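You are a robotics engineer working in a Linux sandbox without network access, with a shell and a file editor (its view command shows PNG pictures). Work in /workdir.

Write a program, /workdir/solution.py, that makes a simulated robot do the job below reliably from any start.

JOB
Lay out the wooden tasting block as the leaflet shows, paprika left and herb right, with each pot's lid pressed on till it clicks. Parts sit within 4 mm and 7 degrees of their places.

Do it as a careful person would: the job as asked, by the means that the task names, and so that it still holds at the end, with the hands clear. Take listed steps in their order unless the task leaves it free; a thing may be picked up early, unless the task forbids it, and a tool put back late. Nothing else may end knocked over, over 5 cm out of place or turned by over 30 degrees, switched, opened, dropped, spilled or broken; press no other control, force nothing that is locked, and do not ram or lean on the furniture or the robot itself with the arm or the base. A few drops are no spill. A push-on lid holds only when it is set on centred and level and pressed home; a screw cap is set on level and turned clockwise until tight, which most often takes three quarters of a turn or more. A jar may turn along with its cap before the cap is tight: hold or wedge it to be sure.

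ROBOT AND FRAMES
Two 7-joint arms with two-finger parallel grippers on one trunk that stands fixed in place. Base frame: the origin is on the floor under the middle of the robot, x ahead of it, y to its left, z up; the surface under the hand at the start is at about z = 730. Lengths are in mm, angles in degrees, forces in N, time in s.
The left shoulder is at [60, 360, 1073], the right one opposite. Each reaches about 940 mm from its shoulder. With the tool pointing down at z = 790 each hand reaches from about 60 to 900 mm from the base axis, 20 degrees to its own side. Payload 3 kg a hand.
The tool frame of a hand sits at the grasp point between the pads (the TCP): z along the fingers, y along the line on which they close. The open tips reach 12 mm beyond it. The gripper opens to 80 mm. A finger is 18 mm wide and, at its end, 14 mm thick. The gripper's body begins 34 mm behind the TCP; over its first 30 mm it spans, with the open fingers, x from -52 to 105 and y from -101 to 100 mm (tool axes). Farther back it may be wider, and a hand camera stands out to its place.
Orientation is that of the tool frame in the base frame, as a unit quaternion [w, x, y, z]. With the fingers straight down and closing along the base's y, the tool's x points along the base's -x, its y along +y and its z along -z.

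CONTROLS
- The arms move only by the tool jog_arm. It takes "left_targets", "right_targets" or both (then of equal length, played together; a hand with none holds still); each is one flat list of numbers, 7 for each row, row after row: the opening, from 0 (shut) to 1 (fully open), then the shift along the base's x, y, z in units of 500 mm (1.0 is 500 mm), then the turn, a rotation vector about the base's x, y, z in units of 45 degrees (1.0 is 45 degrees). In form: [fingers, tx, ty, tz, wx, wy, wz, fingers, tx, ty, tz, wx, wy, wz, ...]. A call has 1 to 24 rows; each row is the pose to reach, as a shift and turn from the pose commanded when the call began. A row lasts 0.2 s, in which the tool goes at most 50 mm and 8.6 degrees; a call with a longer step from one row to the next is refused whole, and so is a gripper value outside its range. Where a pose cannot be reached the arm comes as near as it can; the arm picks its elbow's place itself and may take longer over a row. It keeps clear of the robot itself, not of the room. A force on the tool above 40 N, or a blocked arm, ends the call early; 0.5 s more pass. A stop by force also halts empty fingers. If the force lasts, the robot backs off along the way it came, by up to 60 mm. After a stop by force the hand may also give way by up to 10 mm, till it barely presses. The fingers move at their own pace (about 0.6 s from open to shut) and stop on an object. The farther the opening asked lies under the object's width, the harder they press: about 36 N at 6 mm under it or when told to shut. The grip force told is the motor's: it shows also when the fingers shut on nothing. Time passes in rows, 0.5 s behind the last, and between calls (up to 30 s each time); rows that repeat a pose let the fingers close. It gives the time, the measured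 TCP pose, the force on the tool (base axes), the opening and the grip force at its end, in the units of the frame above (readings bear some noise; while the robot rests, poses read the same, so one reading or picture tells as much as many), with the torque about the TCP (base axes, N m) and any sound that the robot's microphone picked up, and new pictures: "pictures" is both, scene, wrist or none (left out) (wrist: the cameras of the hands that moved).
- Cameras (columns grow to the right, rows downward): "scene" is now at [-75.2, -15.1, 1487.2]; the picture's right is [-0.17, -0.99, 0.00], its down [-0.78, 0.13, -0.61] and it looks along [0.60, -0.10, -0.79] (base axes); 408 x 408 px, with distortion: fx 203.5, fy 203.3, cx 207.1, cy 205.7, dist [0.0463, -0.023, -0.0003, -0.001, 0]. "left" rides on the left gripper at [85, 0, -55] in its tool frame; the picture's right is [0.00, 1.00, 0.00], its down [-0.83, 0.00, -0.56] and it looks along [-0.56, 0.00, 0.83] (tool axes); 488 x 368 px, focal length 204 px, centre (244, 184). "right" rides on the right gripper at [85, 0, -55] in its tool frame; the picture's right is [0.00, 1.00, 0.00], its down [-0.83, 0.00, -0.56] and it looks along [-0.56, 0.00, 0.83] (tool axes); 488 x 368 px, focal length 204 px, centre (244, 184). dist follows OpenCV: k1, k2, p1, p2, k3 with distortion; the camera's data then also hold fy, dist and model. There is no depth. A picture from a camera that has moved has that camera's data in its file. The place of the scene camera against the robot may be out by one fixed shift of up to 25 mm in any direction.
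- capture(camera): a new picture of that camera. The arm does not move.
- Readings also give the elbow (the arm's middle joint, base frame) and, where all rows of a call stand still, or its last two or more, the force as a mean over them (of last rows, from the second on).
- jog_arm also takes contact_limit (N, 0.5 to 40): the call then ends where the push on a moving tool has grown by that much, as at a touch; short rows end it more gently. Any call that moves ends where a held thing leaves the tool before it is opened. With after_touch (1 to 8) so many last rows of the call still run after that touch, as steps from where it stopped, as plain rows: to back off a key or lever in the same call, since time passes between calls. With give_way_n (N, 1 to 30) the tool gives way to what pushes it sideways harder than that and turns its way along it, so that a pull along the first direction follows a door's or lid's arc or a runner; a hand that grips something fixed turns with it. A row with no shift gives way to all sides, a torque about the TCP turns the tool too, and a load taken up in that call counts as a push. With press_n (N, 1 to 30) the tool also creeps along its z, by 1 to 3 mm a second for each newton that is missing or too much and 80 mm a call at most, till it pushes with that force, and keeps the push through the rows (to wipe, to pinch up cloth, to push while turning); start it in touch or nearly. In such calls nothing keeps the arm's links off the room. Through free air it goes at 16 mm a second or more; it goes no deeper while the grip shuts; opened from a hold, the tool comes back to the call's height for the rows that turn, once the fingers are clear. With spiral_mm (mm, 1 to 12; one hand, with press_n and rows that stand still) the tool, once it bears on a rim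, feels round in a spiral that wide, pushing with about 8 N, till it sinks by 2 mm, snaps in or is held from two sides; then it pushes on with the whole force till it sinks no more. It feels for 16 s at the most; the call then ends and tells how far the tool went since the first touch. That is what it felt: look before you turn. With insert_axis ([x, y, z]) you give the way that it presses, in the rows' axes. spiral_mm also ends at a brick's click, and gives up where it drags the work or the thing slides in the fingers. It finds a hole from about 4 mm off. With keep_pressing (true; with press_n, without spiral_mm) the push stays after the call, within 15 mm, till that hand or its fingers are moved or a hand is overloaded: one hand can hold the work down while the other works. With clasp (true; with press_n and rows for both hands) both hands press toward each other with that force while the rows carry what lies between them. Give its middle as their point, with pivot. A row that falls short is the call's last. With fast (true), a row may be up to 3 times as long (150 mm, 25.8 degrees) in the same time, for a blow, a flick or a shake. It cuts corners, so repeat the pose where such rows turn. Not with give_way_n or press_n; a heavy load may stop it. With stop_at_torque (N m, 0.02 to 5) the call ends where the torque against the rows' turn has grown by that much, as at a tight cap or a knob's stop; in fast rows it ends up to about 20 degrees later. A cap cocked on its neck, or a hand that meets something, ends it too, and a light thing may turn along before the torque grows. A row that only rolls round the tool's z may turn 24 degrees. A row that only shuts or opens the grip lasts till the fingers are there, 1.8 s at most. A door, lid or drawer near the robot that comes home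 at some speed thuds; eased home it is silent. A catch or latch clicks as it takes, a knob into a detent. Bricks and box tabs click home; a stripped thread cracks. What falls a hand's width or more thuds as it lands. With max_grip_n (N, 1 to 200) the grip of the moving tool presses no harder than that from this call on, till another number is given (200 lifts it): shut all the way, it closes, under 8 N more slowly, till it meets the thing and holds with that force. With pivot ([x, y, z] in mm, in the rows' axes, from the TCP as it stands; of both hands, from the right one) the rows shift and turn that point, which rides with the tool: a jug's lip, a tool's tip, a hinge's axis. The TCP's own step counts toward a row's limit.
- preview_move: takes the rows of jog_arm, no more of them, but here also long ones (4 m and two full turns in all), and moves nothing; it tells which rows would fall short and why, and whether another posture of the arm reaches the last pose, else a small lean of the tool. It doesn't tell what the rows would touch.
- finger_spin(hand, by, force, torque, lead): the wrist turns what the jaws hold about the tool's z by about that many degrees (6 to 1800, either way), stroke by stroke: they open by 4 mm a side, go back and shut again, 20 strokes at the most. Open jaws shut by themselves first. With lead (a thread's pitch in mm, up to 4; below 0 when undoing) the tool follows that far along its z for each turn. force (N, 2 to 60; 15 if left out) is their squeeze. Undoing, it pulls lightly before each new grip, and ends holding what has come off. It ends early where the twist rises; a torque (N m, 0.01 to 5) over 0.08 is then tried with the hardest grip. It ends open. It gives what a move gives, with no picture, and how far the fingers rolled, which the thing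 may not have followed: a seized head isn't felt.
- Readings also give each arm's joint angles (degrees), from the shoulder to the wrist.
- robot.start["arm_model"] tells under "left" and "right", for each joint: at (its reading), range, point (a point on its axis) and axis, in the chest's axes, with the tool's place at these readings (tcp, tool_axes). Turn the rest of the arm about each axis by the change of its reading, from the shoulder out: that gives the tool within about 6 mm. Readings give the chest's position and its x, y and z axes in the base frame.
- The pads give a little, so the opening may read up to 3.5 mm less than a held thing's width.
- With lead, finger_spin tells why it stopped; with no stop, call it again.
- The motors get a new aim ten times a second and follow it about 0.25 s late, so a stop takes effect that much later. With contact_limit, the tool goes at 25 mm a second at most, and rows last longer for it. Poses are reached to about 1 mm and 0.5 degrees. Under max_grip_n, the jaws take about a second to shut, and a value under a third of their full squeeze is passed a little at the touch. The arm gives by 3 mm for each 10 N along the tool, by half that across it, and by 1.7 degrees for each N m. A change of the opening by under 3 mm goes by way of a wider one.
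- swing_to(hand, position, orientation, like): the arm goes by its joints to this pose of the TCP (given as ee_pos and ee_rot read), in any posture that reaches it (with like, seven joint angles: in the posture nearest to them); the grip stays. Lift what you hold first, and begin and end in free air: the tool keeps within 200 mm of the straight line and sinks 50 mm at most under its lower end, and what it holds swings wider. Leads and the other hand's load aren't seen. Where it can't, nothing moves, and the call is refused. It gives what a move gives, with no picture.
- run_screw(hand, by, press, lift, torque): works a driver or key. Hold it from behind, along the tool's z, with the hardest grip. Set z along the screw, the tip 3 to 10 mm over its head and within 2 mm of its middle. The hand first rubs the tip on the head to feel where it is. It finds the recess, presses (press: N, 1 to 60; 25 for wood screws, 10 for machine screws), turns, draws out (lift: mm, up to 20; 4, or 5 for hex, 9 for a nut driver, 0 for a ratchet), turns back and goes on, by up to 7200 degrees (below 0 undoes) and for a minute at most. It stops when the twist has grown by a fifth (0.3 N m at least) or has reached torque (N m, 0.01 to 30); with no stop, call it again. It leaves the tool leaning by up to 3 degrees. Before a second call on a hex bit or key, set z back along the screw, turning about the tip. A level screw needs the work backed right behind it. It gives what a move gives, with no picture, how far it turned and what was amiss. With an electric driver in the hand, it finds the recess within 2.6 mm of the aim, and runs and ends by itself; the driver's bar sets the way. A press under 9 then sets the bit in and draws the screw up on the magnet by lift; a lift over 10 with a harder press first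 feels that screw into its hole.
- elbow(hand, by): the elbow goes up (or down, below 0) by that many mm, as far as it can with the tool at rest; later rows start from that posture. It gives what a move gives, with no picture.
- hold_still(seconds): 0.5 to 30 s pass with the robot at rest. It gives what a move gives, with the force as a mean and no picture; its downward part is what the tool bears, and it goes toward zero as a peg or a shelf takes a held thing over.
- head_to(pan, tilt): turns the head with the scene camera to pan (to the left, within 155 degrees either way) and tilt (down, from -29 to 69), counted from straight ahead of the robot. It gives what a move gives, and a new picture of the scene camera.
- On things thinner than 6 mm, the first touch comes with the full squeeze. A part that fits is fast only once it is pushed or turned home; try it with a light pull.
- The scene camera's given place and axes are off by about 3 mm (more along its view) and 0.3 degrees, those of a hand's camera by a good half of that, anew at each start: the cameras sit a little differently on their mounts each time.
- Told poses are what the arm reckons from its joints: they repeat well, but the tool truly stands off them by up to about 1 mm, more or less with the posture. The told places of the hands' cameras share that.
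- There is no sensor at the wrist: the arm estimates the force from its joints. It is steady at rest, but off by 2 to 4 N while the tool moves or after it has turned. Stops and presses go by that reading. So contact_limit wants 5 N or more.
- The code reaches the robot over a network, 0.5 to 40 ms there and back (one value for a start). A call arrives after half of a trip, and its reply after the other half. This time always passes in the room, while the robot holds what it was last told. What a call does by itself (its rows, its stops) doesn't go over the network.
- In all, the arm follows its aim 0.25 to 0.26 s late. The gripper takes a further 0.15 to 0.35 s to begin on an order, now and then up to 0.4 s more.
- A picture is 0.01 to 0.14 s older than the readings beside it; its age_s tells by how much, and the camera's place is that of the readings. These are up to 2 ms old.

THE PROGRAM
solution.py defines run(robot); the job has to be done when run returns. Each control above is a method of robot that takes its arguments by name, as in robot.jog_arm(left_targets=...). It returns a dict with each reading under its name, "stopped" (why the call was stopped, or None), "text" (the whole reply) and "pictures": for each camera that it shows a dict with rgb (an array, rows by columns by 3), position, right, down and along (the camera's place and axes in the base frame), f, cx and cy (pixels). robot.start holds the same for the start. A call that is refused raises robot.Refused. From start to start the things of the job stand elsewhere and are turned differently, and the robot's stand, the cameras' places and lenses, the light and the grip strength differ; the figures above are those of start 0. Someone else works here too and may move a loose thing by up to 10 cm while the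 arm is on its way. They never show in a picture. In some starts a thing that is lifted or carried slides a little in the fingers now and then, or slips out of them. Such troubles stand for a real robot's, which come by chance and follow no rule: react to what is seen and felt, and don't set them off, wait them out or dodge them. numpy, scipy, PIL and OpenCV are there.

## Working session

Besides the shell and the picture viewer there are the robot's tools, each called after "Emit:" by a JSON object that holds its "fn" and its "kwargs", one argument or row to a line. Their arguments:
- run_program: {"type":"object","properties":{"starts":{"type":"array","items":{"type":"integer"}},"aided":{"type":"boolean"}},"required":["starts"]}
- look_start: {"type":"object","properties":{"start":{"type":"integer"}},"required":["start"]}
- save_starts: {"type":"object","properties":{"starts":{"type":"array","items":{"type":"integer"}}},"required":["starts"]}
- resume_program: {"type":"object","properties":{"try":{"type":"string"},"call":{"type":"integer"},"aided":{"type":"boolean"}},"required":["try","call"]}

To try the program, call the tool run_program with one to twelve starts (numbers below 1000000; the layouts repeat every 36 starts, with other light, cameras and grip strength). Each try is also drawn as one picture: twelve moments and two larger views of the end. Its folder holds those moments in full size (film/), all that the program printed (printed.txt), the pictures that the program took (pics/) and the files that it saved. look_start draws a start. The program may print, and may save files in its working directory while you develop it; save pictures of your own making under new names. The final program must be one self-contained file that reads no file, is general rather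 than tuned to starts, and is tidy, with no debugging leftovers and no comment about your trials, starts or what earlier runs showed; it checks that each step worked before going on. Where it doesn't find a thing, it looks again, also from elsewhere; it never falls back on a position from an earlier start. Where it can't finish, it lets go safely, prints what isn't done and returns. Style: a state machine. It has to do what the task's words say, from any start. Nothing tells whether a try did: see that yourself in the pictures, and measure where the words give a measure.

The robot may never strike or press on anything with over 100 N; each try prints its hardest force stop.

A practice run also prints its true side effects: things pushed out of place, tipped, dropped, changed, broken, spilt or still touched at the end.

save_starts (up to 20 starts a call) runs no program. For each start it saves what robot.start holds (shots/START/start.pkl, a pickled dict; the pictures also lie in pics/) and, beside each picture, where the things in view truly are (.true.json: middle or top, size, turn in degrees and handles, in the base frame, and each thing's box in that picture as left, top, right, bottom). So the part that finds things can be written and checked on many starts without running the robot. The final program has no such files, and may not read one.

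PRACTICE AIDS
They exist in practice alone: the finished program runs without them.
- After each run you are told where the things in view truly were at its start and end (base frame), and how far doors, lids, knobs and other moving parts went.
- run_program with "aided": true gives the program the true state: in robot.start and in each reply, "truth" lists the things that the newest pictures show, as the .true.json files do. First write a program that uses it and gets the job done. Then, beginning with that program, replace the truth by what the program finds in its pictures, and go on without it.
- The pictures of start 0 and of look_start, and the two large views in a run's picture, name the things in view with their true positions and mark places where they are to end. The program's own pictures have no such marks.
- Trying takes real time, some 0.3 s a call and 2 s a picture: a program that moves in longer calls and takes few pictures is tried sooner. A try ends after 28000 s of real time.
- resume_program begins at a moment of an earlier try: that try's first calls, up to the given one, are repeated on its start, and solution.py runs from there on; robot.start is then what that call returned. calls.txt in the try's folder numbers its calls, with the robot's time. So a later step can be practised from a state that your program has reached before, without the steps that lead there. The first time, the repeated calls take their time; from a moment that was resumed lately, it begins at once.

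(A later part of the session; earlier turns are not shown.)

View /workdir/tmp/v.png

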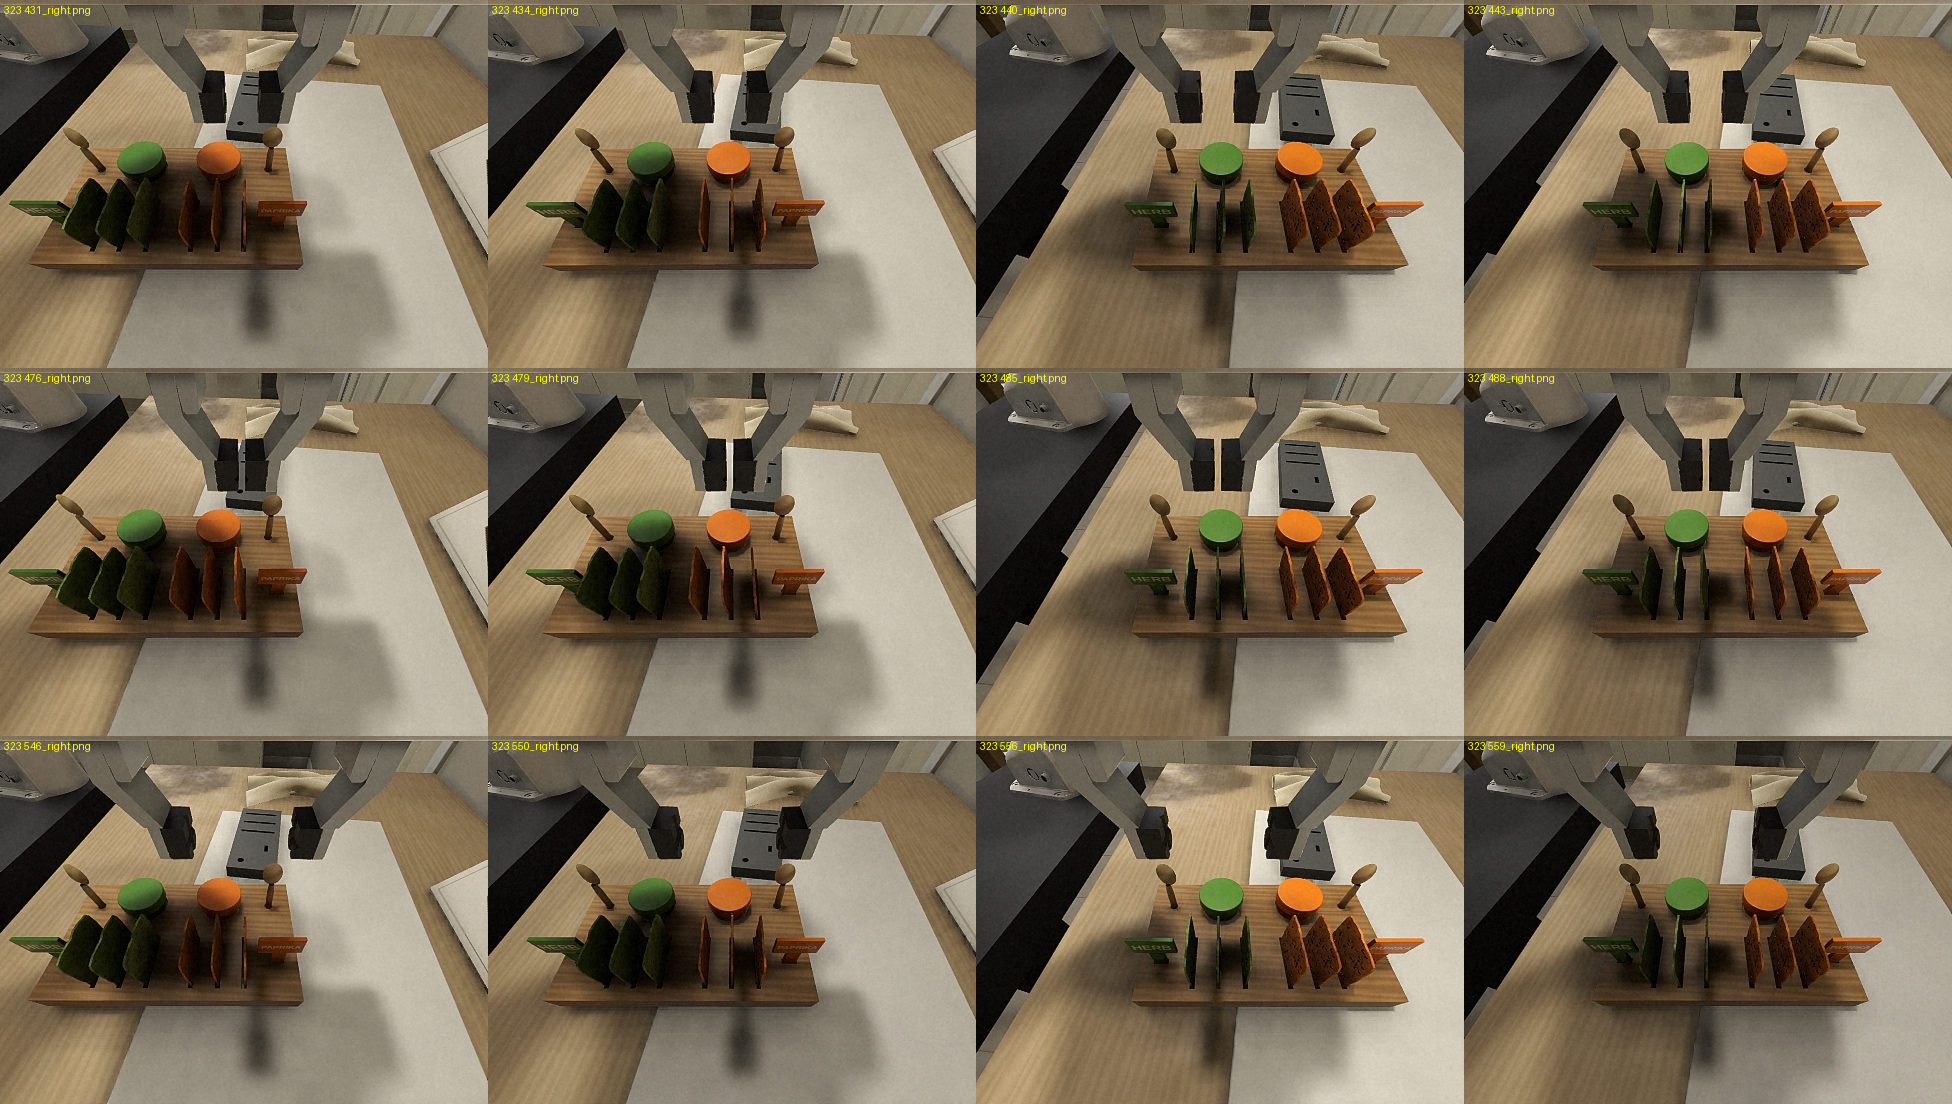

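View /workdir/tmp/v2.png

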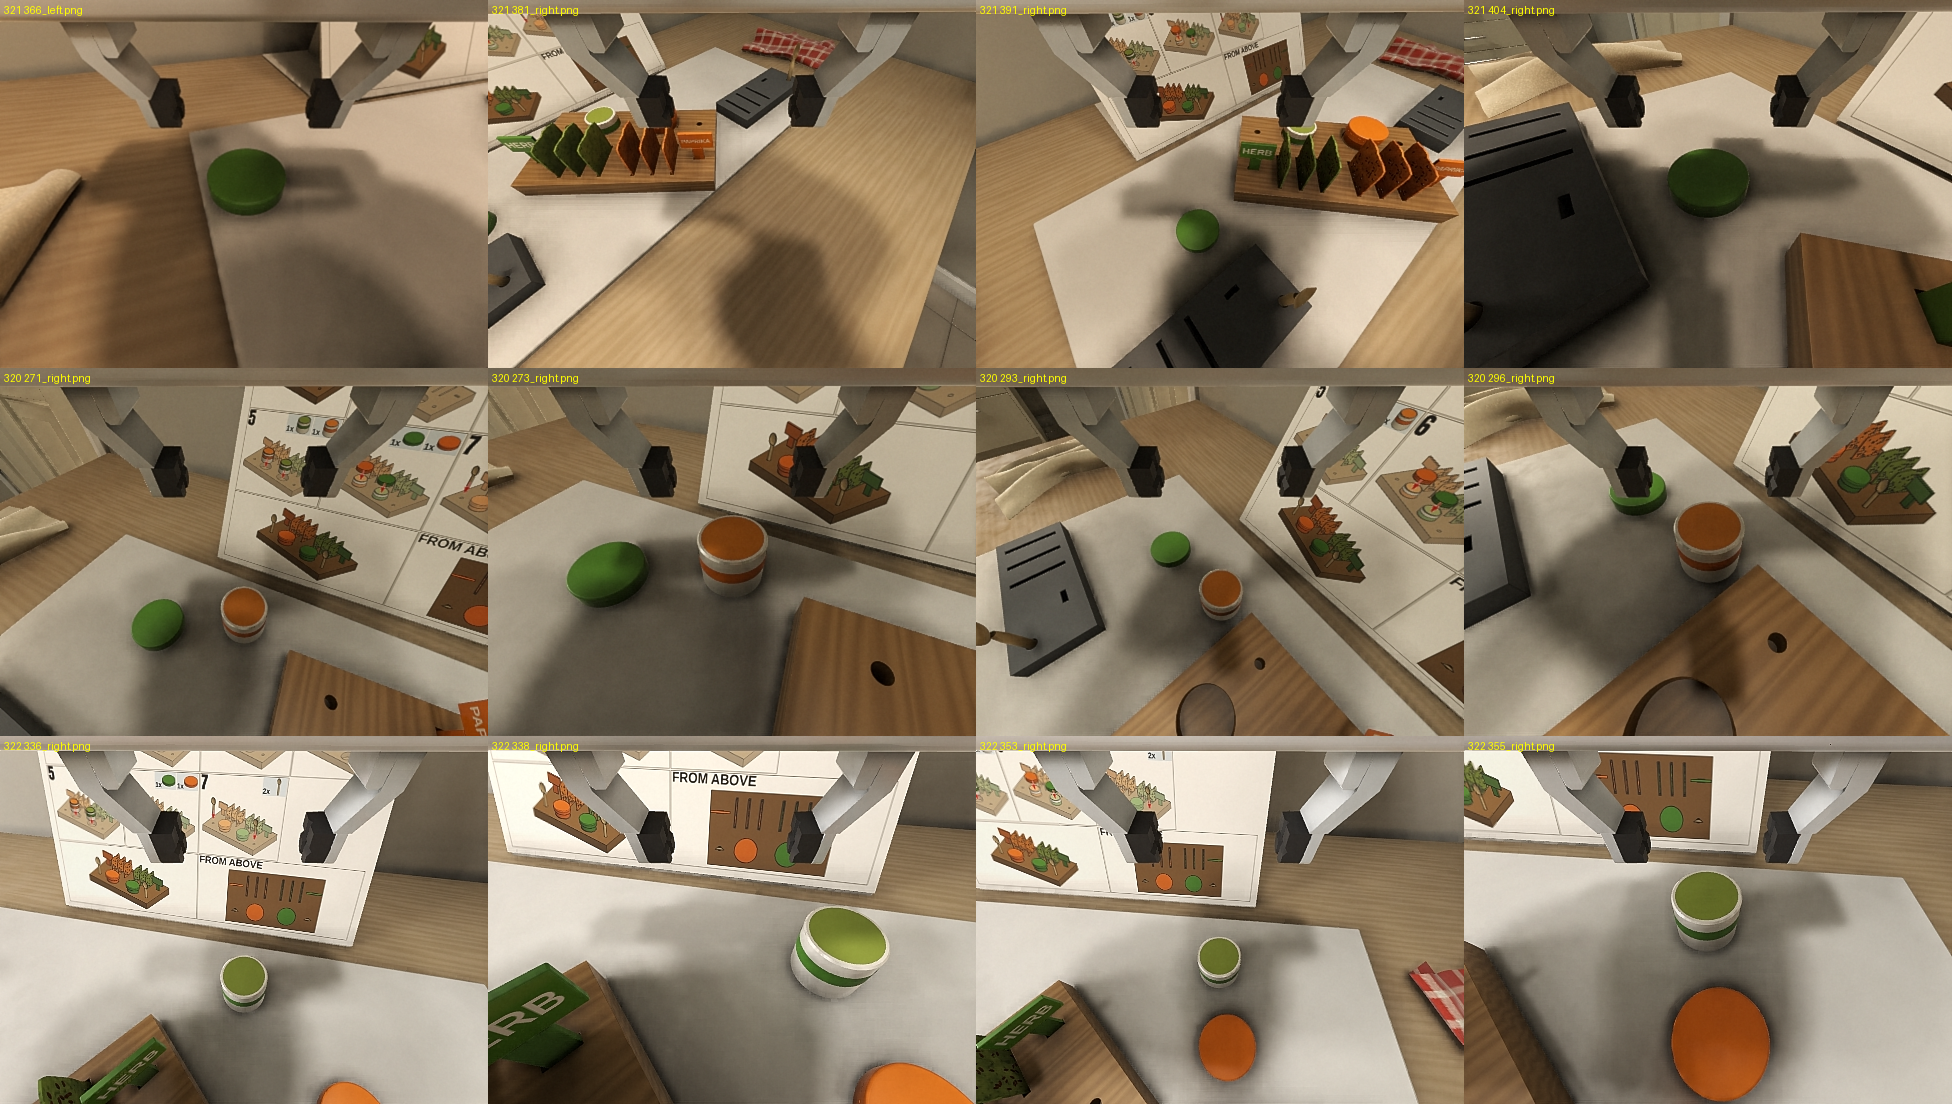

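Emit:
{"fn": "run_program", "kwargs": {
  "starts": [330,331,332,333,334,335,336,337,338,339,340,359],
  "aided": false
}}

```text
start 330: the program ran to its end; ended at 564 s after 402 calls; force stops 0; side effects: none; picture: runs/048_start330/film.png
truly, at the start (base frame, mm): tasting block middle [571.0, -116.0, 752.0], turned 170.0 degrees; paprika cracker middle [625.0, -343.0, 777.0], turned -90.0 degrees; paprika cracker middle [625.0, 129.0, 777.0], turned -90.0 degrees; paprika cracker middle [625.0, -399.0, 777.0], turned -90.0 degrees; paprika dip pot middle [772.0, -75.0, 759.0], turned -171.0 degrees; tasting spoon middle [607.0, 23.0, 785.0], turned -90.0 degrees; paprika sign middle [643.0, -444.0, 776.0], turned -90.0 degrees; herb cracker middle [625.0, 157.0, 777.0], turned -90.0 degrees; herb cracker middle [625.0, -371.0, 777.0], turned -90.0 degrees; herb cracker middle [625.0, 101.0, 777.0], turned -90.0 degrees; herb dip pot middle [774.0, -300.0, 759.0], turned 108.0 degrees; tasting spoon middle [607.0, -477.0, 785.0], turned -90.0 degrees; herb sign middle [643.0, 56.0, 776.0], turned -90.0 degrees; orange pot lid middle [819.0, -385.0, 746.0], turned 8.0 degrees; green pot lid middle [772.0, 37.0, 746.0], turned 177.0 degrees; slotted holder middle [625.0, -410.0, 750.0], turned -90.0 degrees
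truly, at the end (base frame, mm): tasting block middle [571.0, -116.0, 752.0], turned 169.0 degrees; paprika cracker middle [613.0, -158.0, 779.0], turned 169.0 degrees; paprika cracker middle [587.0, -154.0, 779.0], turned 170.0 degrees; paprika cracker middle [637.0, -162.0, 779.0], turned 170.0 degrees; paprika dip pot middle [622.0, -86.0, 765.0], turned -122.0 degrees; tasting spoon middle [681.0, -97.0, 787.0], turned 169.0 degrees; paprika sign middle [671.0, -169.0, 778.0], turned 170.0 degrees; herb cracker middle [544.0, -145.0, 779.0], turned 169.0 degrees; herb cracker middle [518.0, -140.0, 779.0], turned 170.0 degrees; herb cracker middle [493.0, -136.0, 779.0], turned 169.0 degrees; herb dip pot middle [535.0, -71.0, 765.0], turned -180.0 degrees; orange pot lid middle [622.0, -86.0, 783.0], turned 66.0 degrees; green pot lid middle [535.0, -71.0, 783.0], turned 115.0 degrees; slotted holder middle [625.0, -410.0, 750.0], turned -90.0 degrees; red cloth middle [690.0, -664.0, 735.0], its own corners [[825.0, -593.0, 731.0], [818.0, -739.0, 731.0], [567.0, -764.0, 731.0], [560.0, -628.0, 731.0]], 56% lying open; cream cloth middle [707.0, 350.0, 739.0], its own corners [[584.0, 255.0, 731.0], [591.0, 406.0, 731.0], [829.0, 451.0, 731.0], [828.0, 290.0, 731.0]], 43% lying open
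Done: every part is in its place, and both lids clicked.

start 331: the program ran to its end; ended at 638 s after 438 calls; force stops 0; side effects: none; picture: runs/048_start331/film.png
truly, at the start (base frame, mm): tasting block middle [541.0, -113.0, 752.0], turned 72.0 degrees; paprika cracker middle [558.0, -298.0, 777.0], turned -92.0 degrees; paprika cracker middle [571.0, 174.0, 777.0], turned -92.0 degrees; paprika cracker middle [556.0, -354.0, 777.0], turned -92.0 degrees; paprika dip pot middle [714.0, 20.0, 759.0], turned -20.0 degrees; tasting spoon middle [550.0, 68.0, 785.0], turned -92.0 degrees; paprika sign middle [573.0, -400.0, 776.0], turned -92.0 degrees; herb cracker middle [572.0, 202.0, 777.0], turned -92.0 degrees; herb cracker middle [557.0, -326.0, 777.0], turned -92.0 degrees; herb cracker middle [570.0, 146.0, 777.0], turned -92.0 degrees; herb dip pot middle [689.0, -294.0, 759.0], turned -171.0 degrees; tasting spoon middle [536.0, -432.0, 785.0], turned -92.0 degrees; herb sign middle [587.0, 100.0, 776.0], turned -92.0 degrees; orange pot lid middle [700.0, -376.0, 746.0], turned 142.0 degrees; green pot lid middle [736.0, 214.0, 746.0], turned -39.0 degrees; slotted holder middle [570.0, 135.0, 750.0], turned -92.0 degrees
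truly, at the end (base frame, mm): tasting block middle [541.0, -113.0, 752.0], turned 72.0 degrees; paprika cracker middle [502.0, -123.0, 779.0], turned 72.0 degrees; paprika cracker middle [485.0, -173.0, 779.0], turned 72.0 degrees; paprika cracker middle [494.0, -147.0, 779.0], turned 72.0 degrees; paprika dip pot middle [563.0, -167.0, 765.0], turned -23.0 degrees; tasting spoon middle [545.0, -223.0, 787.0], turned 72.0 degrees; paprika sign middle [475.0, -205.0, 778.0], turned 72.0 degrees; herb cracker middle [516.0, -82.0, 779.0], turned 72.0 degrees; herb cracker middle [524.0, -57.0, 779.0], turned 72.0 degrees; herb cracker middle [533.0, -32.0, 779.0], turned 72.0 degrees; tasting spoon middle [611.0, -26.0, 787.0], turned 71.0 degrees; herb sign middle [542.0, 2.0, 778.0], turned 72.0 degrees; orange pot lid middle [563.0, -167.0, 783.0], turned 134.0 degrees; green pot lid middle [592.0, -83.0, 783.0], turned -52.0 degrees; slotted holder middle [556.0, -365.0, 750.0], turned -92.0 degrees; red cloth middle [639.0, -614.0, 735.0], its own corners [[774.0, -544.0, 731.0], [767.0, -689.0, 731.0], [517.0, -715.0, 731.0], [509.0, -578.0, 731.0]], 56% lying open
Done: every part is in its place, and both lids clicked.

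start 332: the program ran to its end; ended at 587 s after 445 calls; force stops 0; side effects: none; picture: runs/048_start332/film.png
truly, at the start (base frame, mm): tasting block middle [571.0, -159.0, 752.0], turned -61.0 degrees; paprika cracker middle [625.0, -343.0, 777.0], turned -90.0 degrees; paprika cracker middle [625.0, 129.0, 777.0], turned -90.0 degrees; paprika cracker middle [625.0, -399.0, 777.0], turned -90.0 degrees; paprika dip pot middle [792.0, 19.0, 759.0], turned -70.0 degrees; tasting spoon middle [607.0, 23.0, 785.0], turned -90.0 degrees; paprika sign middle [643.0, -444.0, 776.0], turned -90.0 degrees; herb cracker middle [625.0, 157.0, 777.0], turned -90.0 degrees; herb cracker middle [625.0, -371.0, 777.0], turned -90.0 degrees; herb cracker middle [625.0, 101.0, 777.0], turned -90.0 degrees; herb dip pot middle [799.0, -289.0, 759.0], turned -61.0 degrees; tasting spoon middle [607.0, -477.0, 785.0], turned -90.0 degrees; herb sign middle [643.0, 56.0, 776.0], turned -90.0 degrees; orange pot lid middle [807.0, -405.0, 746.0], turned -167.0 degrees; green pot lid middle [777.0, 163.0, 746.0], turned 51.0 degrees; slotted holder middle [625.0, 90.0, 750.0], turned -90.0 degrees
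truly, at the end (base frame, mm): tasting block middle [571.0, -159.0, 752.0], turned -61.0 degrees; paprika cracker middle [592.0, -122.0, 779.0], turned -61.0 degrees; paprika cracker middle [565.0, -77.0, 779.0], turned -61.0 degrees; paprika cracker middle [579.0, -99.0, 779.0], turned -61.0 degrees; paprika dip pot middle [517.0, -137.0, 765.0], turned -17.0 degrees; tasting spoon middle [488.0, -86.0, 787.0], turned -61.0 degrees; paprika sign middle [550.0, -46.0, 778.0], turned -61.0 degrees; herb cracker middle [613.0, -161.0, 779.0], turned -61.0 degrees; herb cracker middle [625.0, -183.0, 779.0], turned -61.0 degrees; herb cracker middle [637.0, -206.0, 779.0], turned -61.0 degrees; herb dip pot middle [561.0, -217.0, 765.0], turned -35.0 degrees; tasting spoon middle [588.0, -268.0, 787.0], turned -61.0 degrees; herb sign middle [654.0, -237.0, 778.0], turned -61.0 degrees; orange pot lid middle [517.0, -137.0, 783.0], turned -138.0 degrees; green pot lid middle [561.0, -217.0, 783.0], turned 92.0 degrees; slotted holder middle [625.0, -410.0, 750.0], turned -90.0 degrees
Done: every part is in its place, and both lids clicked.

start 333: the program ran to its end; ended at 656 s after 481 calls; force stops 0; side effects: none; picture: runs/048_start333/film.png
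truly, at the start (base frame, mm): tasting block middle [675.0, -112.0, 752.0], turned -57.0 degrees; paprika cracker middle [614.0, -292.0, 777.0], turned -91.0 degrees; paprika cracker middle [622.0, 180.0, 777.0], turned -91.0 degrees; paprika cracker middle [613.0, -348.0, 777.0], turned -91.0 degrees; paprika dip pot middle [718.0, 80.0, 759.0], turned 28.0 degrees; tasting spoon middle [602.0, 74.0, 785.0], turned -91.0 degrees; paprika sign middle [631.0, -393.0, 776.0], turned -91.0 degrees; herb cracker middle [622.0, 208.0, 777.0], turned -91.0 degrees; herb cracker middle [614.0, -320.0, 777.0], turned -91.0 degrees; herb cracker middle [621.0, 152.0, 777.0], turned -91.0 degrees; herb dip pot middle [825.0, -384.0, 759.0], turned -177.0 degrees; tasting spoon middle [594.0, -425.0, 785.0], turned -91.0 degrees; herb sign middle [638.0, 107.0, 776.0], turned -91.0 degrees; orange pot lid middle [781.0, -474.0, 745.0], turned -58.0 degrees; green pot lid middle [842.0, 188.0, 746.0], turned -24.0 degrees; slotted holder middle [621.0, 141.0, 750.0], turned -91.0 degrees
truly, at the end (base frame, mm): tasting block middle [675.0, -112.0, 752.0], turned -57.0 degrees; paprika cracker middle [692.0, -75.0, 779.0], turned -57.0 degrees; paprika cracker middle [664.0, -32.0, 779.0], turned -57.0 degrees; paprika cracker middle [678.0, -54.0, 779.0], turned -57.0 degrees; paprika dip pot middle [619.0, -95.0, 765.0], turned 12.0 degrees; tasting spoon middle [586.0, -46.0, 787.0], turned -57.0 degrees; paprika sign middle [645.0, -2.0, 778.0], turned -57.0 degrees; herb cracker middle [745.0, -156.0, 779.0], turned -57.0 degrees; herb cracker middle [716.0, -112.0, 779.0], turned -57.0 degrees; herb cracker middle [731.0, -134.0, 779.0], turned -57.0 degrees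; herb dip pot middle [669.0, -171.0, 765.0], turned -143.0 degrees; tasting spoon middle [701.0, -220.0, 787.0], turned -57.0 degrees; herb sign middle [764.0, -183.0, 778.0], turned -57.0 degrees; orange pot lid middle [619.0, -95.0, 783.0], turned 57.0 degrees; green pot lid middle [669.0, -171.0, 783.0], turned -7.0 degrees; slotted holder middle [613.0, -359.0, 750.0], turned -91.0 degrees
Done: every part is in its place, and both lids clicked.

start 334: the program ran to its end; ended at 731 s after 480 calls; force stops 0; side effects: none; picture: runs/048_start334/film.png
truly, at the start (base frame, mm): tasting block middle [705.0, -87.0, 752.0], turned 16.0 degrees; paprika cracker middle [725.0, -293.0, 777.0], turned -90.0 degrees; paprika cracker middle [725.0, 179.0, 777.0], turned -90.0 degrees; paprika cracker middle [725.0, -349.0, 777.0], turned -90.0 degrees; paprika dip pot middle [895.0, 49.0, 759.0], turned 159.0 degrees; tasting spoon middle [707.0, 73.0, 785.0], turned -90.0 degrees; paprika sign middle [743.0, -394.0, 776.0], turned -90.0 degrees; herb cracker middle [725.0, 207.0, 777.0], turned -90.0 degrees; herb cracker middle [725.0, -321.0, 777.0], turned -90.0 degrees; herb cracker middle [725.0, 151.0, 777.0], turned -90.0 degrees; herb dip pot middle [905.0, -293.0, 759.0], turned -121.0 degrees; tasting spoon middle [707.0, -427.0, 785.0], turned -90.0 degrees; herb sign middle [743.0, 106.0, 776.0], turned -90.0 degrees; orange pot lid middle [904.0, -377.0, 746.0], turned 142.0 degrees; green pot lid middle [851.0, 218.0, 746.0], turned 113.0 degrees; slotted holder middle [725.0, 140.0, 750.0], turned -90.0 degrees
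truly, at the end (base frame, mm): tasting block middle [705.0, -87.0, 752.0], turned 16.0 degrees; paprika cracker middle [674.0, -61.0, 779.0], turned 16.0 degrees; paprika cracker middle [623.0, -72.0, 779.0], turned 15.0 degrees; paprika cracker middle [649.0, -67.0, 779.0], turned 16.0 degrees; paprika dip pot middle [672.0, -137.0, 765.0], turned -55.0 degrees; tasting spoon middle [816.0, -96.0, 787.0], turned 15.0 degrees; herb cracker middle [716.0, -47.0, 779.0], turned 15.0 degrees; herb cracker middle [742.0, -41.0, 779.0], turned 15.0 degrees; herb cracker middle [766.0, -33.0, 779.0], turned 15.0 degrees; herb dip pot middle [759.0, -112.0, 765.0], turned -31.0 degrees; tasting spoon middle [615.0, -152.0, 787.0], turned 16.0 degrees; herb sign middle [800.0, -24.0, 778.0], turned 15.0 degrees; orange pot lid middle [672.0, -137.0, 783.0], turned -152.0 degrees; green pot lid middle [759.0, -112.0, 783.0], turned 152.0 degrees; slotted holder middle [725.0, -360.0, 750.0], turned -90.0 degrees; spice jar middle [376.0, -569.0, 1340.0], turned -167.0 degrees
Done: every part is in its place, and both lids clicked.

start 335: the program ran to its end; ended at 753 s after 512 calls; force stops 0; side effects: none; picture: runs/048_start335/film.png
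truly, at the start (base frame, mm): tasting block middle [677.0, -67.0, 752.0], turned -87.0 degrees; paprika cracker middle [725.0, -243.0, 777.0], turned -90.0 degrees; paprika cracker middle [725.0, 229.0, 777.0], turned -90.0 degrees; paprika cracker middle [725.0, -299.0, 777.0], turned -90.0 degrees; paprika dip pot middle [928.0, 160.0, 759.0], turned -102.0 degrees; tasting spoon middle [707.0, 123.0, 785.0], turned -90.0 degrees; paprika sign middle [743.0, -344.0, 776.0], turned -90.0 degrees; herb cracker middle [725.0, 257.0, 777.0], turned -90.0 degrees; herb cracker middle [725.0, -271.0, 777.0], turned -90.0 degrees; herb cracker middle [725.0, 201.0, 777.0], turned -90.0 degrees; herb dip pot middle [912.0, -272.0, 759.0], turned 7.0 degrees; tasting spoon middle [707.0, -377.0, 785.0], turned -90.0 degrees; herb sign middle [743.0, 156.0, 776.0], turned -90.0 degrees; orange pot lid middle [900.0, -403.0, 746.0], turned 144.0 degrees; green pot lid middle [838.0, 251.0, 746.0], turned 61.0 degrees; slotted holder middle [725.0, -310.0, 750.0], turned -90.0 degrees
truly, at the end (base frame, mm): tasting block middle [677.0, -67.0, 752.0], turned -87.0 degrees; paprika cracker middle [711.0, -44.0, 779.0], turned -87.0 degrees; paprika cracker middle [708.0, 8.0, 779.0], turned -87.0 degrees; paprika cracker middle [710.0, -18.0, 779.0], turned -87.0 degrees; paprika dip pot middle [636.0, -25.0, 765.0], turned -58.0 degrees; tasting spoon middle [634.0, 35.0, 787.0], turned -87.0 degrees; paprika sign middle [708.0, 42.0, 778.0], turned -88.0 degrees; herb cracker middle [715.0, -114.0, 779.0], turned -87.0 degrees; herb cracker middle [714.0, -88.0, 779.0], turned -87.0 degrees; herb cracker middle [715.0, -140.0, 779.0], turned -87.0 degrees; herb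 dip pot middle [641.0, -115.0, 765.0], turned 34.0 degrees; tasting spoon middle [644.0, -173.0, 787.0], turned -87.0 degrees; herb sign middle [716.0, -173.0, 778.0], turned -88.0 degrees; orange pot lid middle [636.0, -25.0, 783.0], turned 177.0 degrees; green pot lid middle [641.0, -115.0, 783.0], turned 59.0 degrees; slotted holder middle [725.0, -310.0, 750.0], turned -90.0 degrees
GRASP: the right hand was stopped: stopped in row 7 (right hand): the held thing left the tool; the commanded pose is now the measured one
Done: every part is in its place, and both lids clicked.

start 336: the program ran to its end; ended at 700 s after 481 calls; force stops 0; side effects: none; picture: runs/048_start336/film.png
truly, at the start (base frame, mm): tasting block middle [755.0, -110.0, 752.0], turned -90.0 degrees; paprika cracker middle [725.0, -293.0, 777.0], turned -90.0 degrees; paprika cracker middle [725.0, 179.0, 777.0], turned -90.0 degrees; paprika cracker middle [725.0, -349.0, 777.0], turned -90.0 degrees; paprika dip pot middle [878.0, 56.0, 759.0], turned -140.0 degrees; tasting spoon middle [707.0, 73.0, 785.0], turned -90.0 degrees; paprika sign middle [743.0, -394.0, 776.0], turned -90.0 degrees; herb cracker middle [725.0, 207.0, 777.0], turned -90.0 degrees; herb cracker middle [725.0, -321.0, 777.0], turned -90.0 degrees; herb cracker middle [725.0, 151.0, 777.0], turned -90.0 degrees; herb dip pot middle [894.0, -247.0, 759.0], turned 11.0 degrees; tasting spoon middle [707.0, -427.0, 785.0], turned -90.0 degrees; herb sign middle [743.0, 106.0, 776.0], turned -90.0 degrees; orange pot lid middle [909.0, -400.0, 746.0], turned 25.0 degrees; green pot lid middle [832.0, 160.0, 746.0], turned -48.0 degrees; slotted holder middle [725.0, 140.0, 750.0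], turned -90.0 degrees
truly, at the end (base frame, mm): tasting block middle [755.0, -110.0, 752.0], turned -90.0 degrees; paprika cracker middle [791.0, -88.0, 779.0], turned -90.0 degrees; paprika cracker middle [791.0, -36.0, 779.0], turned -90.0 degrees; paprika cracker middle [790.0, -62.0, 779.0], turned -90.0 degrees; paprika dip pot middle [717.0, -65.0, 765.0], turned -115.0 degrees; tasting spoon middle [717.0, -6.0, 787.0], turned -91.0 degrees; paprika sign middle [790.0, -1.0, 778.0], turned -90.0 degrees; herb cracker middle [789.0, -186.0, 780.0], turned -90.0 degrees; herb cracker middle [790.0, -132.0, 779.0], turned -90.0 degrees; herb cracker middle [789.0, -157.0, 779.0], turned -90.0 degrees; herb dip pot middle [718.0, -156.0, 765.0], turned 6.0 degrees; tasting spoon middle [717.0, -214.0, 787.0], turned -90.0 degrees; herb sign middle [790.0, -218.0, 778.0], turned -90.0 degrees; orange pot lid middle [717.0, -65.0, 783.0], turned 52.0 degrees; green pot lid middle [718.0, -156.0, 783.0], turned -12.0 degrees; slotted holder middle [725.0, -360.0, 750.0], turned -90.0 degrees
Done: every part is in its place, and both lids clicked.

start 337: the program ran to its end; ended at 617 s after 423 calls; force stops 0; side effects: none; picture: runs/048_start337/film.png
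truly, at the start (base frame, mm): tasting block middle [564.0, -125.0, 752.0], turned 144.0 degrees; paprika cracker middle [576.0, -299.0, 777.0], turned -90.0 degrees; paprika cracker middle [576.0, 173.0, 777.0], turned -90.0 degrees; paprika cracker middle [576.0, -355.0, 777.0], turned -90.0 degrees; paprika dip pot middle [691.0, 153.0, 759.0], turned -168.0 degrees; tasting spoon middle [558.0, 67.0, 785.0], turned -90.0 degrees; paprika sign middle [594.0, -400.0, 776.0], turned -90.0 degrees; herb cracker middle [576.0, 201.0, 777.0], turned -90.0 degrees; herb cracker middle [576.0, -327.0, 777.0], turned -90.0 degrees; herb cracker middle [576.0, 145.0, 777.0], turned -90.0 degrees; herb dip pot middle [778.0, -274.0, 759.0], turned -133.0 degrees; tasting spoon middle [558.0, -433.0, 785.0], turned -90.0 degrees; herb sign middle [594.0, 100.0, 776.0], turned -90.0 degrees; orange pot lid middle [674.0, -435.0, 746.0], turned -22.0 degrees; green pot lid middle [799.0, 171.0, 746.0], turned -21.0 degrees; slotted holder middle [576.0, -366.0, 750.0], turned -90.0 degrees
truly, at the end (base frame, mm): tasting block middle [565.0, -125.0, 752.0], turned 144.0 degrees; paprika cracker middle [582.0, -182.0, 779.0], turned 144.0 degrees; paprika cracker middle [562.0, -165.0, 779.0], turned 144.0 degrees; paprika cracker middle [602.0, -197.0, 779.0], turned 144.0 degrees; paprika dip pot middle [624.0, -120.0, 765.0], turned -116.0 degrees; tasting spoon middle [671.0, -156.0, 787.0], turned 143.0 degrees; paprika sign middle [630.0, -216.0, 778.0], turned 144.0 degrees; herb cracker middle [525.0, -140.0, 779.0], turned 144.0 degrees; herb cracker middle [483.0, -109.0, 779.0], turned 144.0 degrees; herb cracker middle [504.0, -125.0, 779.0], turned 144.0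 degrees; herb dip pot middle [552.0, -67.0, 765.0], turned -88.0 degrees; herb sign middle [456.0, -89.0, 778.0], turned 144.0 degrees; orange pot lid middle [624.0, -120.0, 783.0], turned 53.0 degrees; green pot lid middle [552.0, -67.0, 783.0], turned -108.0 degrees; slotted holder middle [576.0, -366.0, 750.0], turned -90.0 degrees; red cloth middle [639.0, -614.0, 735.0], its own corners [[774.0, -544.0, 731.0], [767.0, -689.0, 731.0], [517.0, -715.0, 731.0], [509.0, -578.0, 731.0]], 56% lying open
Done: every part is in its place, and both lids clicked.

start 338: the program ran to its end; ended at 663 s after 457 calls; force stops 0; side effects: none; picture: runs/048_start338/film.png
truly, at the start (base frame, mm): tasting block middle [718.0, -84.0, 752.0], turned -175.0 degrees; paprika cracker middle [675.0, -293.0, 777.0], turned -90.0 degrees; paprika cracker middle [675.0, 179.0, 777.0], turned -90.0 degrees; paprika cracker middle [675.0, -349.0, 777.0], turned -90.0 degrees; paprika dip pot middle [883.0, 48.0, 759.0], turned -62.0 degrees; tasting spoon middle [657.0, 73.0, 785.0], turned -90.0 degrees; paprika sign middle [693.0, -394.0, 776.0], turned -90.0 degrees; herb cracker middle [675.0, 207.0, 777.0], turned -90.0 degrees; herb cracker middle [675.0, -321.0, 777.0], turned -90.0 degrees; herb cracker middle [675.0, 151.0, 777.0], turned -90.0 degrees; herb dip pot middle [800.0, -350.0, 759.0], turned -23.0 degrees; tasting spoon middle [657.0, -427.0, 785.0], turned -90.0 degrees; herb sign middle [693.0, 106.0, 776.0], turned -90.0 degrees; orange pot lid middle [821.0, -459.0, 746.0], turned -113.0 degrees; green pot lid middle [808.0, 203.0, 746.0], turned 39.0 degrees; slotted holder middle [675.0, 140.0, 750.0], turned -90.0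 degrees
truly, at the end (base frame, mm): tasting block middle [718.0, -84.0, 752.0], turned -175.0 degrees; paprika cracker middle [744.0, -116.0, 779.0], turned -175.0 degrees; paprika cracker middle [795.0, -112.0, 779.0], turned -175.0 degrees; paprika cracker middle [770.0, -113.0, 779.0], turned -175.0 degrees; paprika dip pot middle [761.0, -42.0, 765.0], turned -176.0 degrees; tasting spoon middle [818.0, -36.0, 787.0], turned -175.0 degrees; paprika sign middle [829.0, -109.0, 778.0], turned -175.0 degrees; herb cracker middle [673.0, -124.0, 779.0], turned -175.0 degrees; herb cracker middle [700.0, -120.0, 779.0], turned -175.0 degrees; herb cracker middle [648.0, -125.0, 779.0], turned -175.0 degrees; herb dip pot middle [671.0, -50.0, 765.0], turned 63.0 degrees; herb sign middle [614.0, -127.0, 778.0], turned -175.0 degrees; orange pot lid middle [761.0, -42.0, 783.0], turned -36.0 degrees; green pot lid middle [671.0, -50.0, 783.0], turned -13.0 degrees; slotted holder middle [675.0, -360.0, 750.0], turned -90.0 degrees; red cloth middle [740.0, -614.0, 735.0], its own corners [[875.0, -543.0, 731.0], [868.0, -689.0, 731.0], [617.0, -714.0, 731.0], [610.0, -578.0, 731.0]], 56% lying open
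Done: every part is in its place, and both lids clicked.

start 339: the program ran to its end; ended at 609 s after 431 calls; force stops 0; side effects: none; picture: runs/048_start339/film.png
truly, at the start (base frame, mm): tasting block middle [705.0, -96.0, 752.0], turned -92.0 degrees; paprika cracker middle [659.0, -288.0, 777.0], turned -91.0 degrees; paprika cracker middle [669.0, 184.0, 777.0], turned -91.0 degrees; paprika cracker middle [658.0, -344.0, 777.0], turned -91.0 degrees; paprika dip pot middle [748.0, 95.0, 759.0], turned -56.0 degrees; tasting spoon middle [649.0, 79.0, 785.0], turned -91.0 degrees; paprika sign middle [675.0, -389.0, 776.0], turned -91.0 degrees; herb cracker middle [670.0, 212.0, 777.0], turned -91.0 degrees; herb cracker middle [658.0, -316.0, 777.0], turned -91.0 degrees; herb cracker middle [669.0, 156.0, 777.0], turned -91.0 degrees; herb dip pot middle [835.0, -219.0, 759.0], turned -31.0 degrees; tasting spoon middle [638.0, -421.0, 785.0], turned -91.0 degrees; herb sign middle [686.0, 111.0, 776.0], turned -91.0 degrees; orange pot lid middle [748.0, -399.0, 746.0], turned -133.0 degrees; green pot lid middle [888.0, 169.0, 746.0], turned 96.0 degrees; slotted holder middle [657.0, -355.0, 750.0], turned -91.0 degrees
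truly, at the end (base frame, mm): tasting block middle [705.0, -96.0, 752.0], turned -92.0 degrees; paprika cracker middle [741.0, -74.0, 779.0], turned -92.0 degrees; paprika cracker middle [743.0, -23.0, 779.0], turned -92.0 degrees; paprika cracker middle [742.0, -49.0, 779.0], turned -92.0 degrees; paprika dip pot middle [670.0, -48.0, 765.0], turned 82.0 degrees; tasting spoon middle [671.0, 9.0, 787.0], turned -92.0 degrees; paprika sign middle [744.0, 12.0, 778.0], turned -92.0 degrees; herb cracker middle [738.0, -170.0, 779.0], turned -92.0 degrees; herb cracker middle [740.0, -118.0, 779.0], turned -92.0 degrees; herb cracker middle [738.0, -144.0, 779.0], turned -92.0 degrees; herb dip pot middle [667.0, -138.0, 765.0], turned 8.0 degrees; tasting spoon middle [664.0, -199.0, 787.0], turned -92.0 degrees; herb sign middle [736.0, -206.0, 778.0], turned -92.0 degrees; orange pot lid middle [670.0, -48.0, 783.0], turned -118.0 degrees; green pot lid middle [667.0, -138.0, 783.0], turned 85.0 degrees; slotted holder middle [657.0, -354.0, 750.0], turned -91.0 degrees
Done: every part is in its place, and both lids clicked.

start 340: the program ran to its end; ended at 599 s after 427 calls; force stops 0; side effects: none; picture: runs/048_start340/film.png
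truly, at the start (base frame, mm): tasting block middle [660.0, -223.0, 752.0], turned -35.0 degrees; paprika cracker middle [665.0, -397.0, 777.0], turned -91.0 degrees; paprika cracker middle [671.0, 75.0, 777.0], turned -91.0 degrees; paprika cracker middle [664.0, -453.0, 777.0], turned -91.0 degrees; paprika dip pot middle [834.0, -6.0, 759.0], turned -38.0 degrees; tasting spoon middle [652.0, -30.0, 785.0], turned -91.0 degrees; paprika sign middle [681.0, -498.0, 776.0], turned -91.0 degrees; herb cracker middle [672.0, 103.0, 777.0], turned -91.0 degrees; herb cracker middle [664.0, -425.0, 777.0], turned -91.0 degrees; herb cracker middle [671.0, 47.0, 777.0], turned -91.0 degrees; herb dip pot middle [861.0, -344.0, 759.0], turned -14.0 degrees; tasting spoon middle [645.0, -530.0, 785.0], turned -91.0 degrees; herb sign middle [688.0, 2.0, 776.0], turned -91.0 degrees; orange pot lid middle [868.0, -550.0, 746.0], turned -15.0 degrees; green pot lid middle [823.0, 115.0, 746.0], turned -157.0 degrees; slotted holder middle [671.0, 36.0, 750.0], turned -91.0 degrees
truly, at the end (base frame, mm): tasting block middle [660.0, -223.0, 752.0], turned -35.0 degrees; paprika cracker middle [662.0, -181.0, 779.0], turned -35.0 degrees; paprika cracker middle [619.0, -151.0, 779.0], turned -35.0 degrees; paprika cracker middle [640.0, -166.0, 779.0], turned -35.0 degrees; paprika dip pot middle [600.0, -229.0, 765.0], turned -28.0 degrees; tasting spoon middle [724.0, -315.0, 787.0], turned -35.0 degrees; paprika sign middle [592.0, -133.0, 778.0], turned -35.0 degrees; herb cracker middle [698.0, -207.0, 779.0], turned -35.0 degrees; herb cracker middle [719.0, -221.0, 779.0], turned -35.0 degrees; herb cracker middle [740.0, -236.0, 779.0], turned -35.0 degrees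; herb dip pot middle [675.0, -279.0, 765.0], turned 38.0 degrees; tasting spoon middle [554.0, -195.0, 787.0], turned -35.0 degrees; herb sign middle [768.0, -256.0, 778.0], turned -35.0 degrees; orange pot lid middle [600.0, -229.0, 783.0], turned 12.0 degrees; green pot lid middle [675.0, -279.0, 783.0], turned -160.0 degrees; slotted holder middle [664.0, -463.0, 750.0], turned -91.0 degrees
Done: every part is in its place, and both lids clicked.

start 359: the program ran to its end; ended at 418 s after 293 calls; force stops 0; side effects: none; picture: runs/048_start359/film.png
truly, at the start (base frame, mm): tasting block middle [486.0, -46.0, 752.0], turned -175.0 degrees; paprika cracker middle [541.0, -276.0, 777.0], turned -93.0 degrees; paprika cracker middle [566.0, 195.0, 777.0], turned -93.0 degrees; paprika cracker middle [538.0, -332.0, 777.0], turned -93.0 degrees; paprika dip pot middle [692.0, 66.0, 759.0], turned -114.0 degrees; tasting spoon middle [542.0, 90.0, 785.0], turned -93.0 degrees; paprika sign middle [553.0, -378.0, 776.0], turned -93.0 degrees; herb cracker middle [568.0, 223.0, 777.0], turned -93.0 degrees; herb cracker middle [539.0, -304.0, 777.0], turned -93.0 degrees; herb cracker middle [565.0, 167.0, 777.0], turned -93.0 degrees; herb dip pot middle [733.0, -245.0, 759.0], turned 6.0 degrees; tasting spoon middle [515.0, -409.0, 785.0], turned -93.0 degrees; herb sign middle [580.0, 121.0, 776.0], turned -93.0 degrees; orange pot lid middle [743.0, -332.0, 746.0], turned 5.0 degrees; green pot lid middle [666.0, 161.0, 746.0], turned 146.0 degrees; slotted holder middle [564.0, 156.0, 750.0], turned -93.0 degrees
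truly, at the end (base frame, mm): tasting block middle [486.0, -46.0, 752.0], turned -175.0 degrees; paprika cracker middle [566.0, -73.0, 779.0], turned -175.0 degrees; paprika cracker middle [511.0, -78.0, 779.0], turned -175.0 degrees; paprika cracker middle [539.0, -76.0, 779.0], turned -175.0 degrees; paprika dip pot middle [692.0, 66.0, 759.0], turned -114.0 degrees; tasting spoon middle [542.0, 90.0, 785.0], turned -93.0 degrees; paprika sign middle [421.0, -364.0, 750.0], turned 177.0 degrees; herb cracker middle [467.0, -84.0, 779.0], turned -175.0 degrees; herb cracker middle [441.0, -85.0, 779.0], turned -175.0 degrees; herb cracker middle [415.0, -87.0, 779.0], turned -175.0 degrees; herb dip pot middle [733.0, -245.0, 759.0], turned 6.0 degrees; tasting spoon middle [515.0, -409.0, 785.0], turned -93.0 degrees; herb sign middle [580.0, 121.0, 776.0], turned -93.0 degrees; orange pot lid middle [743.0, -332.0, 746.0], turned 5.0 degrees; green pot lid middle [666.0, 161.0, 746.0], turned 146.0 degrees; slotted holder middle [537.0, -343.0, 750.0], turned -93.0 degrees
INSERT: the paprika sign did not go in
INSERT: the paprika sign did not go in
SEEK: the right hand cannot look there
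RECOVER: the right hand was stopped: stopped in row 4 (right hand): the arm was blocked (forearm on something outside); the commanded pose is now the measured one
RECOVER: the right hand was stopped: stopped in row 5 (right hand): the arm was blocked (forearm on something outside); the commanded pose is now the measured one
RECOVER: the right hand was stopped: stopped in row 3 (right hand): the arm was blocked (forearm on something outside); the commanded pose is now the measured one
RECOVER: the right hand was stopped: stopped in row 2 (right hand): the arm was blocked (forearm on something outside); the commanded pose is now the measured one
RECOVER: the right hand was stopped: stopped in row 2 (right hand): the arm was blocked (forearm on something outside); the commanded pose is now the measured one
SEEK: the right hand cannot look there
SEEK: the right hand cannot look there
SEEK: the right hand cannot look there
SEEK: the right hand cannot look there
SEEK: the right hand cannot look there
SEEK: the right hand cannot look there
SEEK: the right hand cannot look there
SEEK: the right hand cannot look there
SEEK: the right hand cannot look there
SEEK: the right hand cannot look there
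SEEK: the right hand cannot look there
SEEK: the right hand cannot look there
SEEK: the right hand cannot look there
Not done: 1 x paprika sign, 1 x herb sign, 1 x paprika pot, 1 x herb pot, 1 x paprika lid, 1 x herb lid, 1 x paprika spoon, 1 x herb spoon
```

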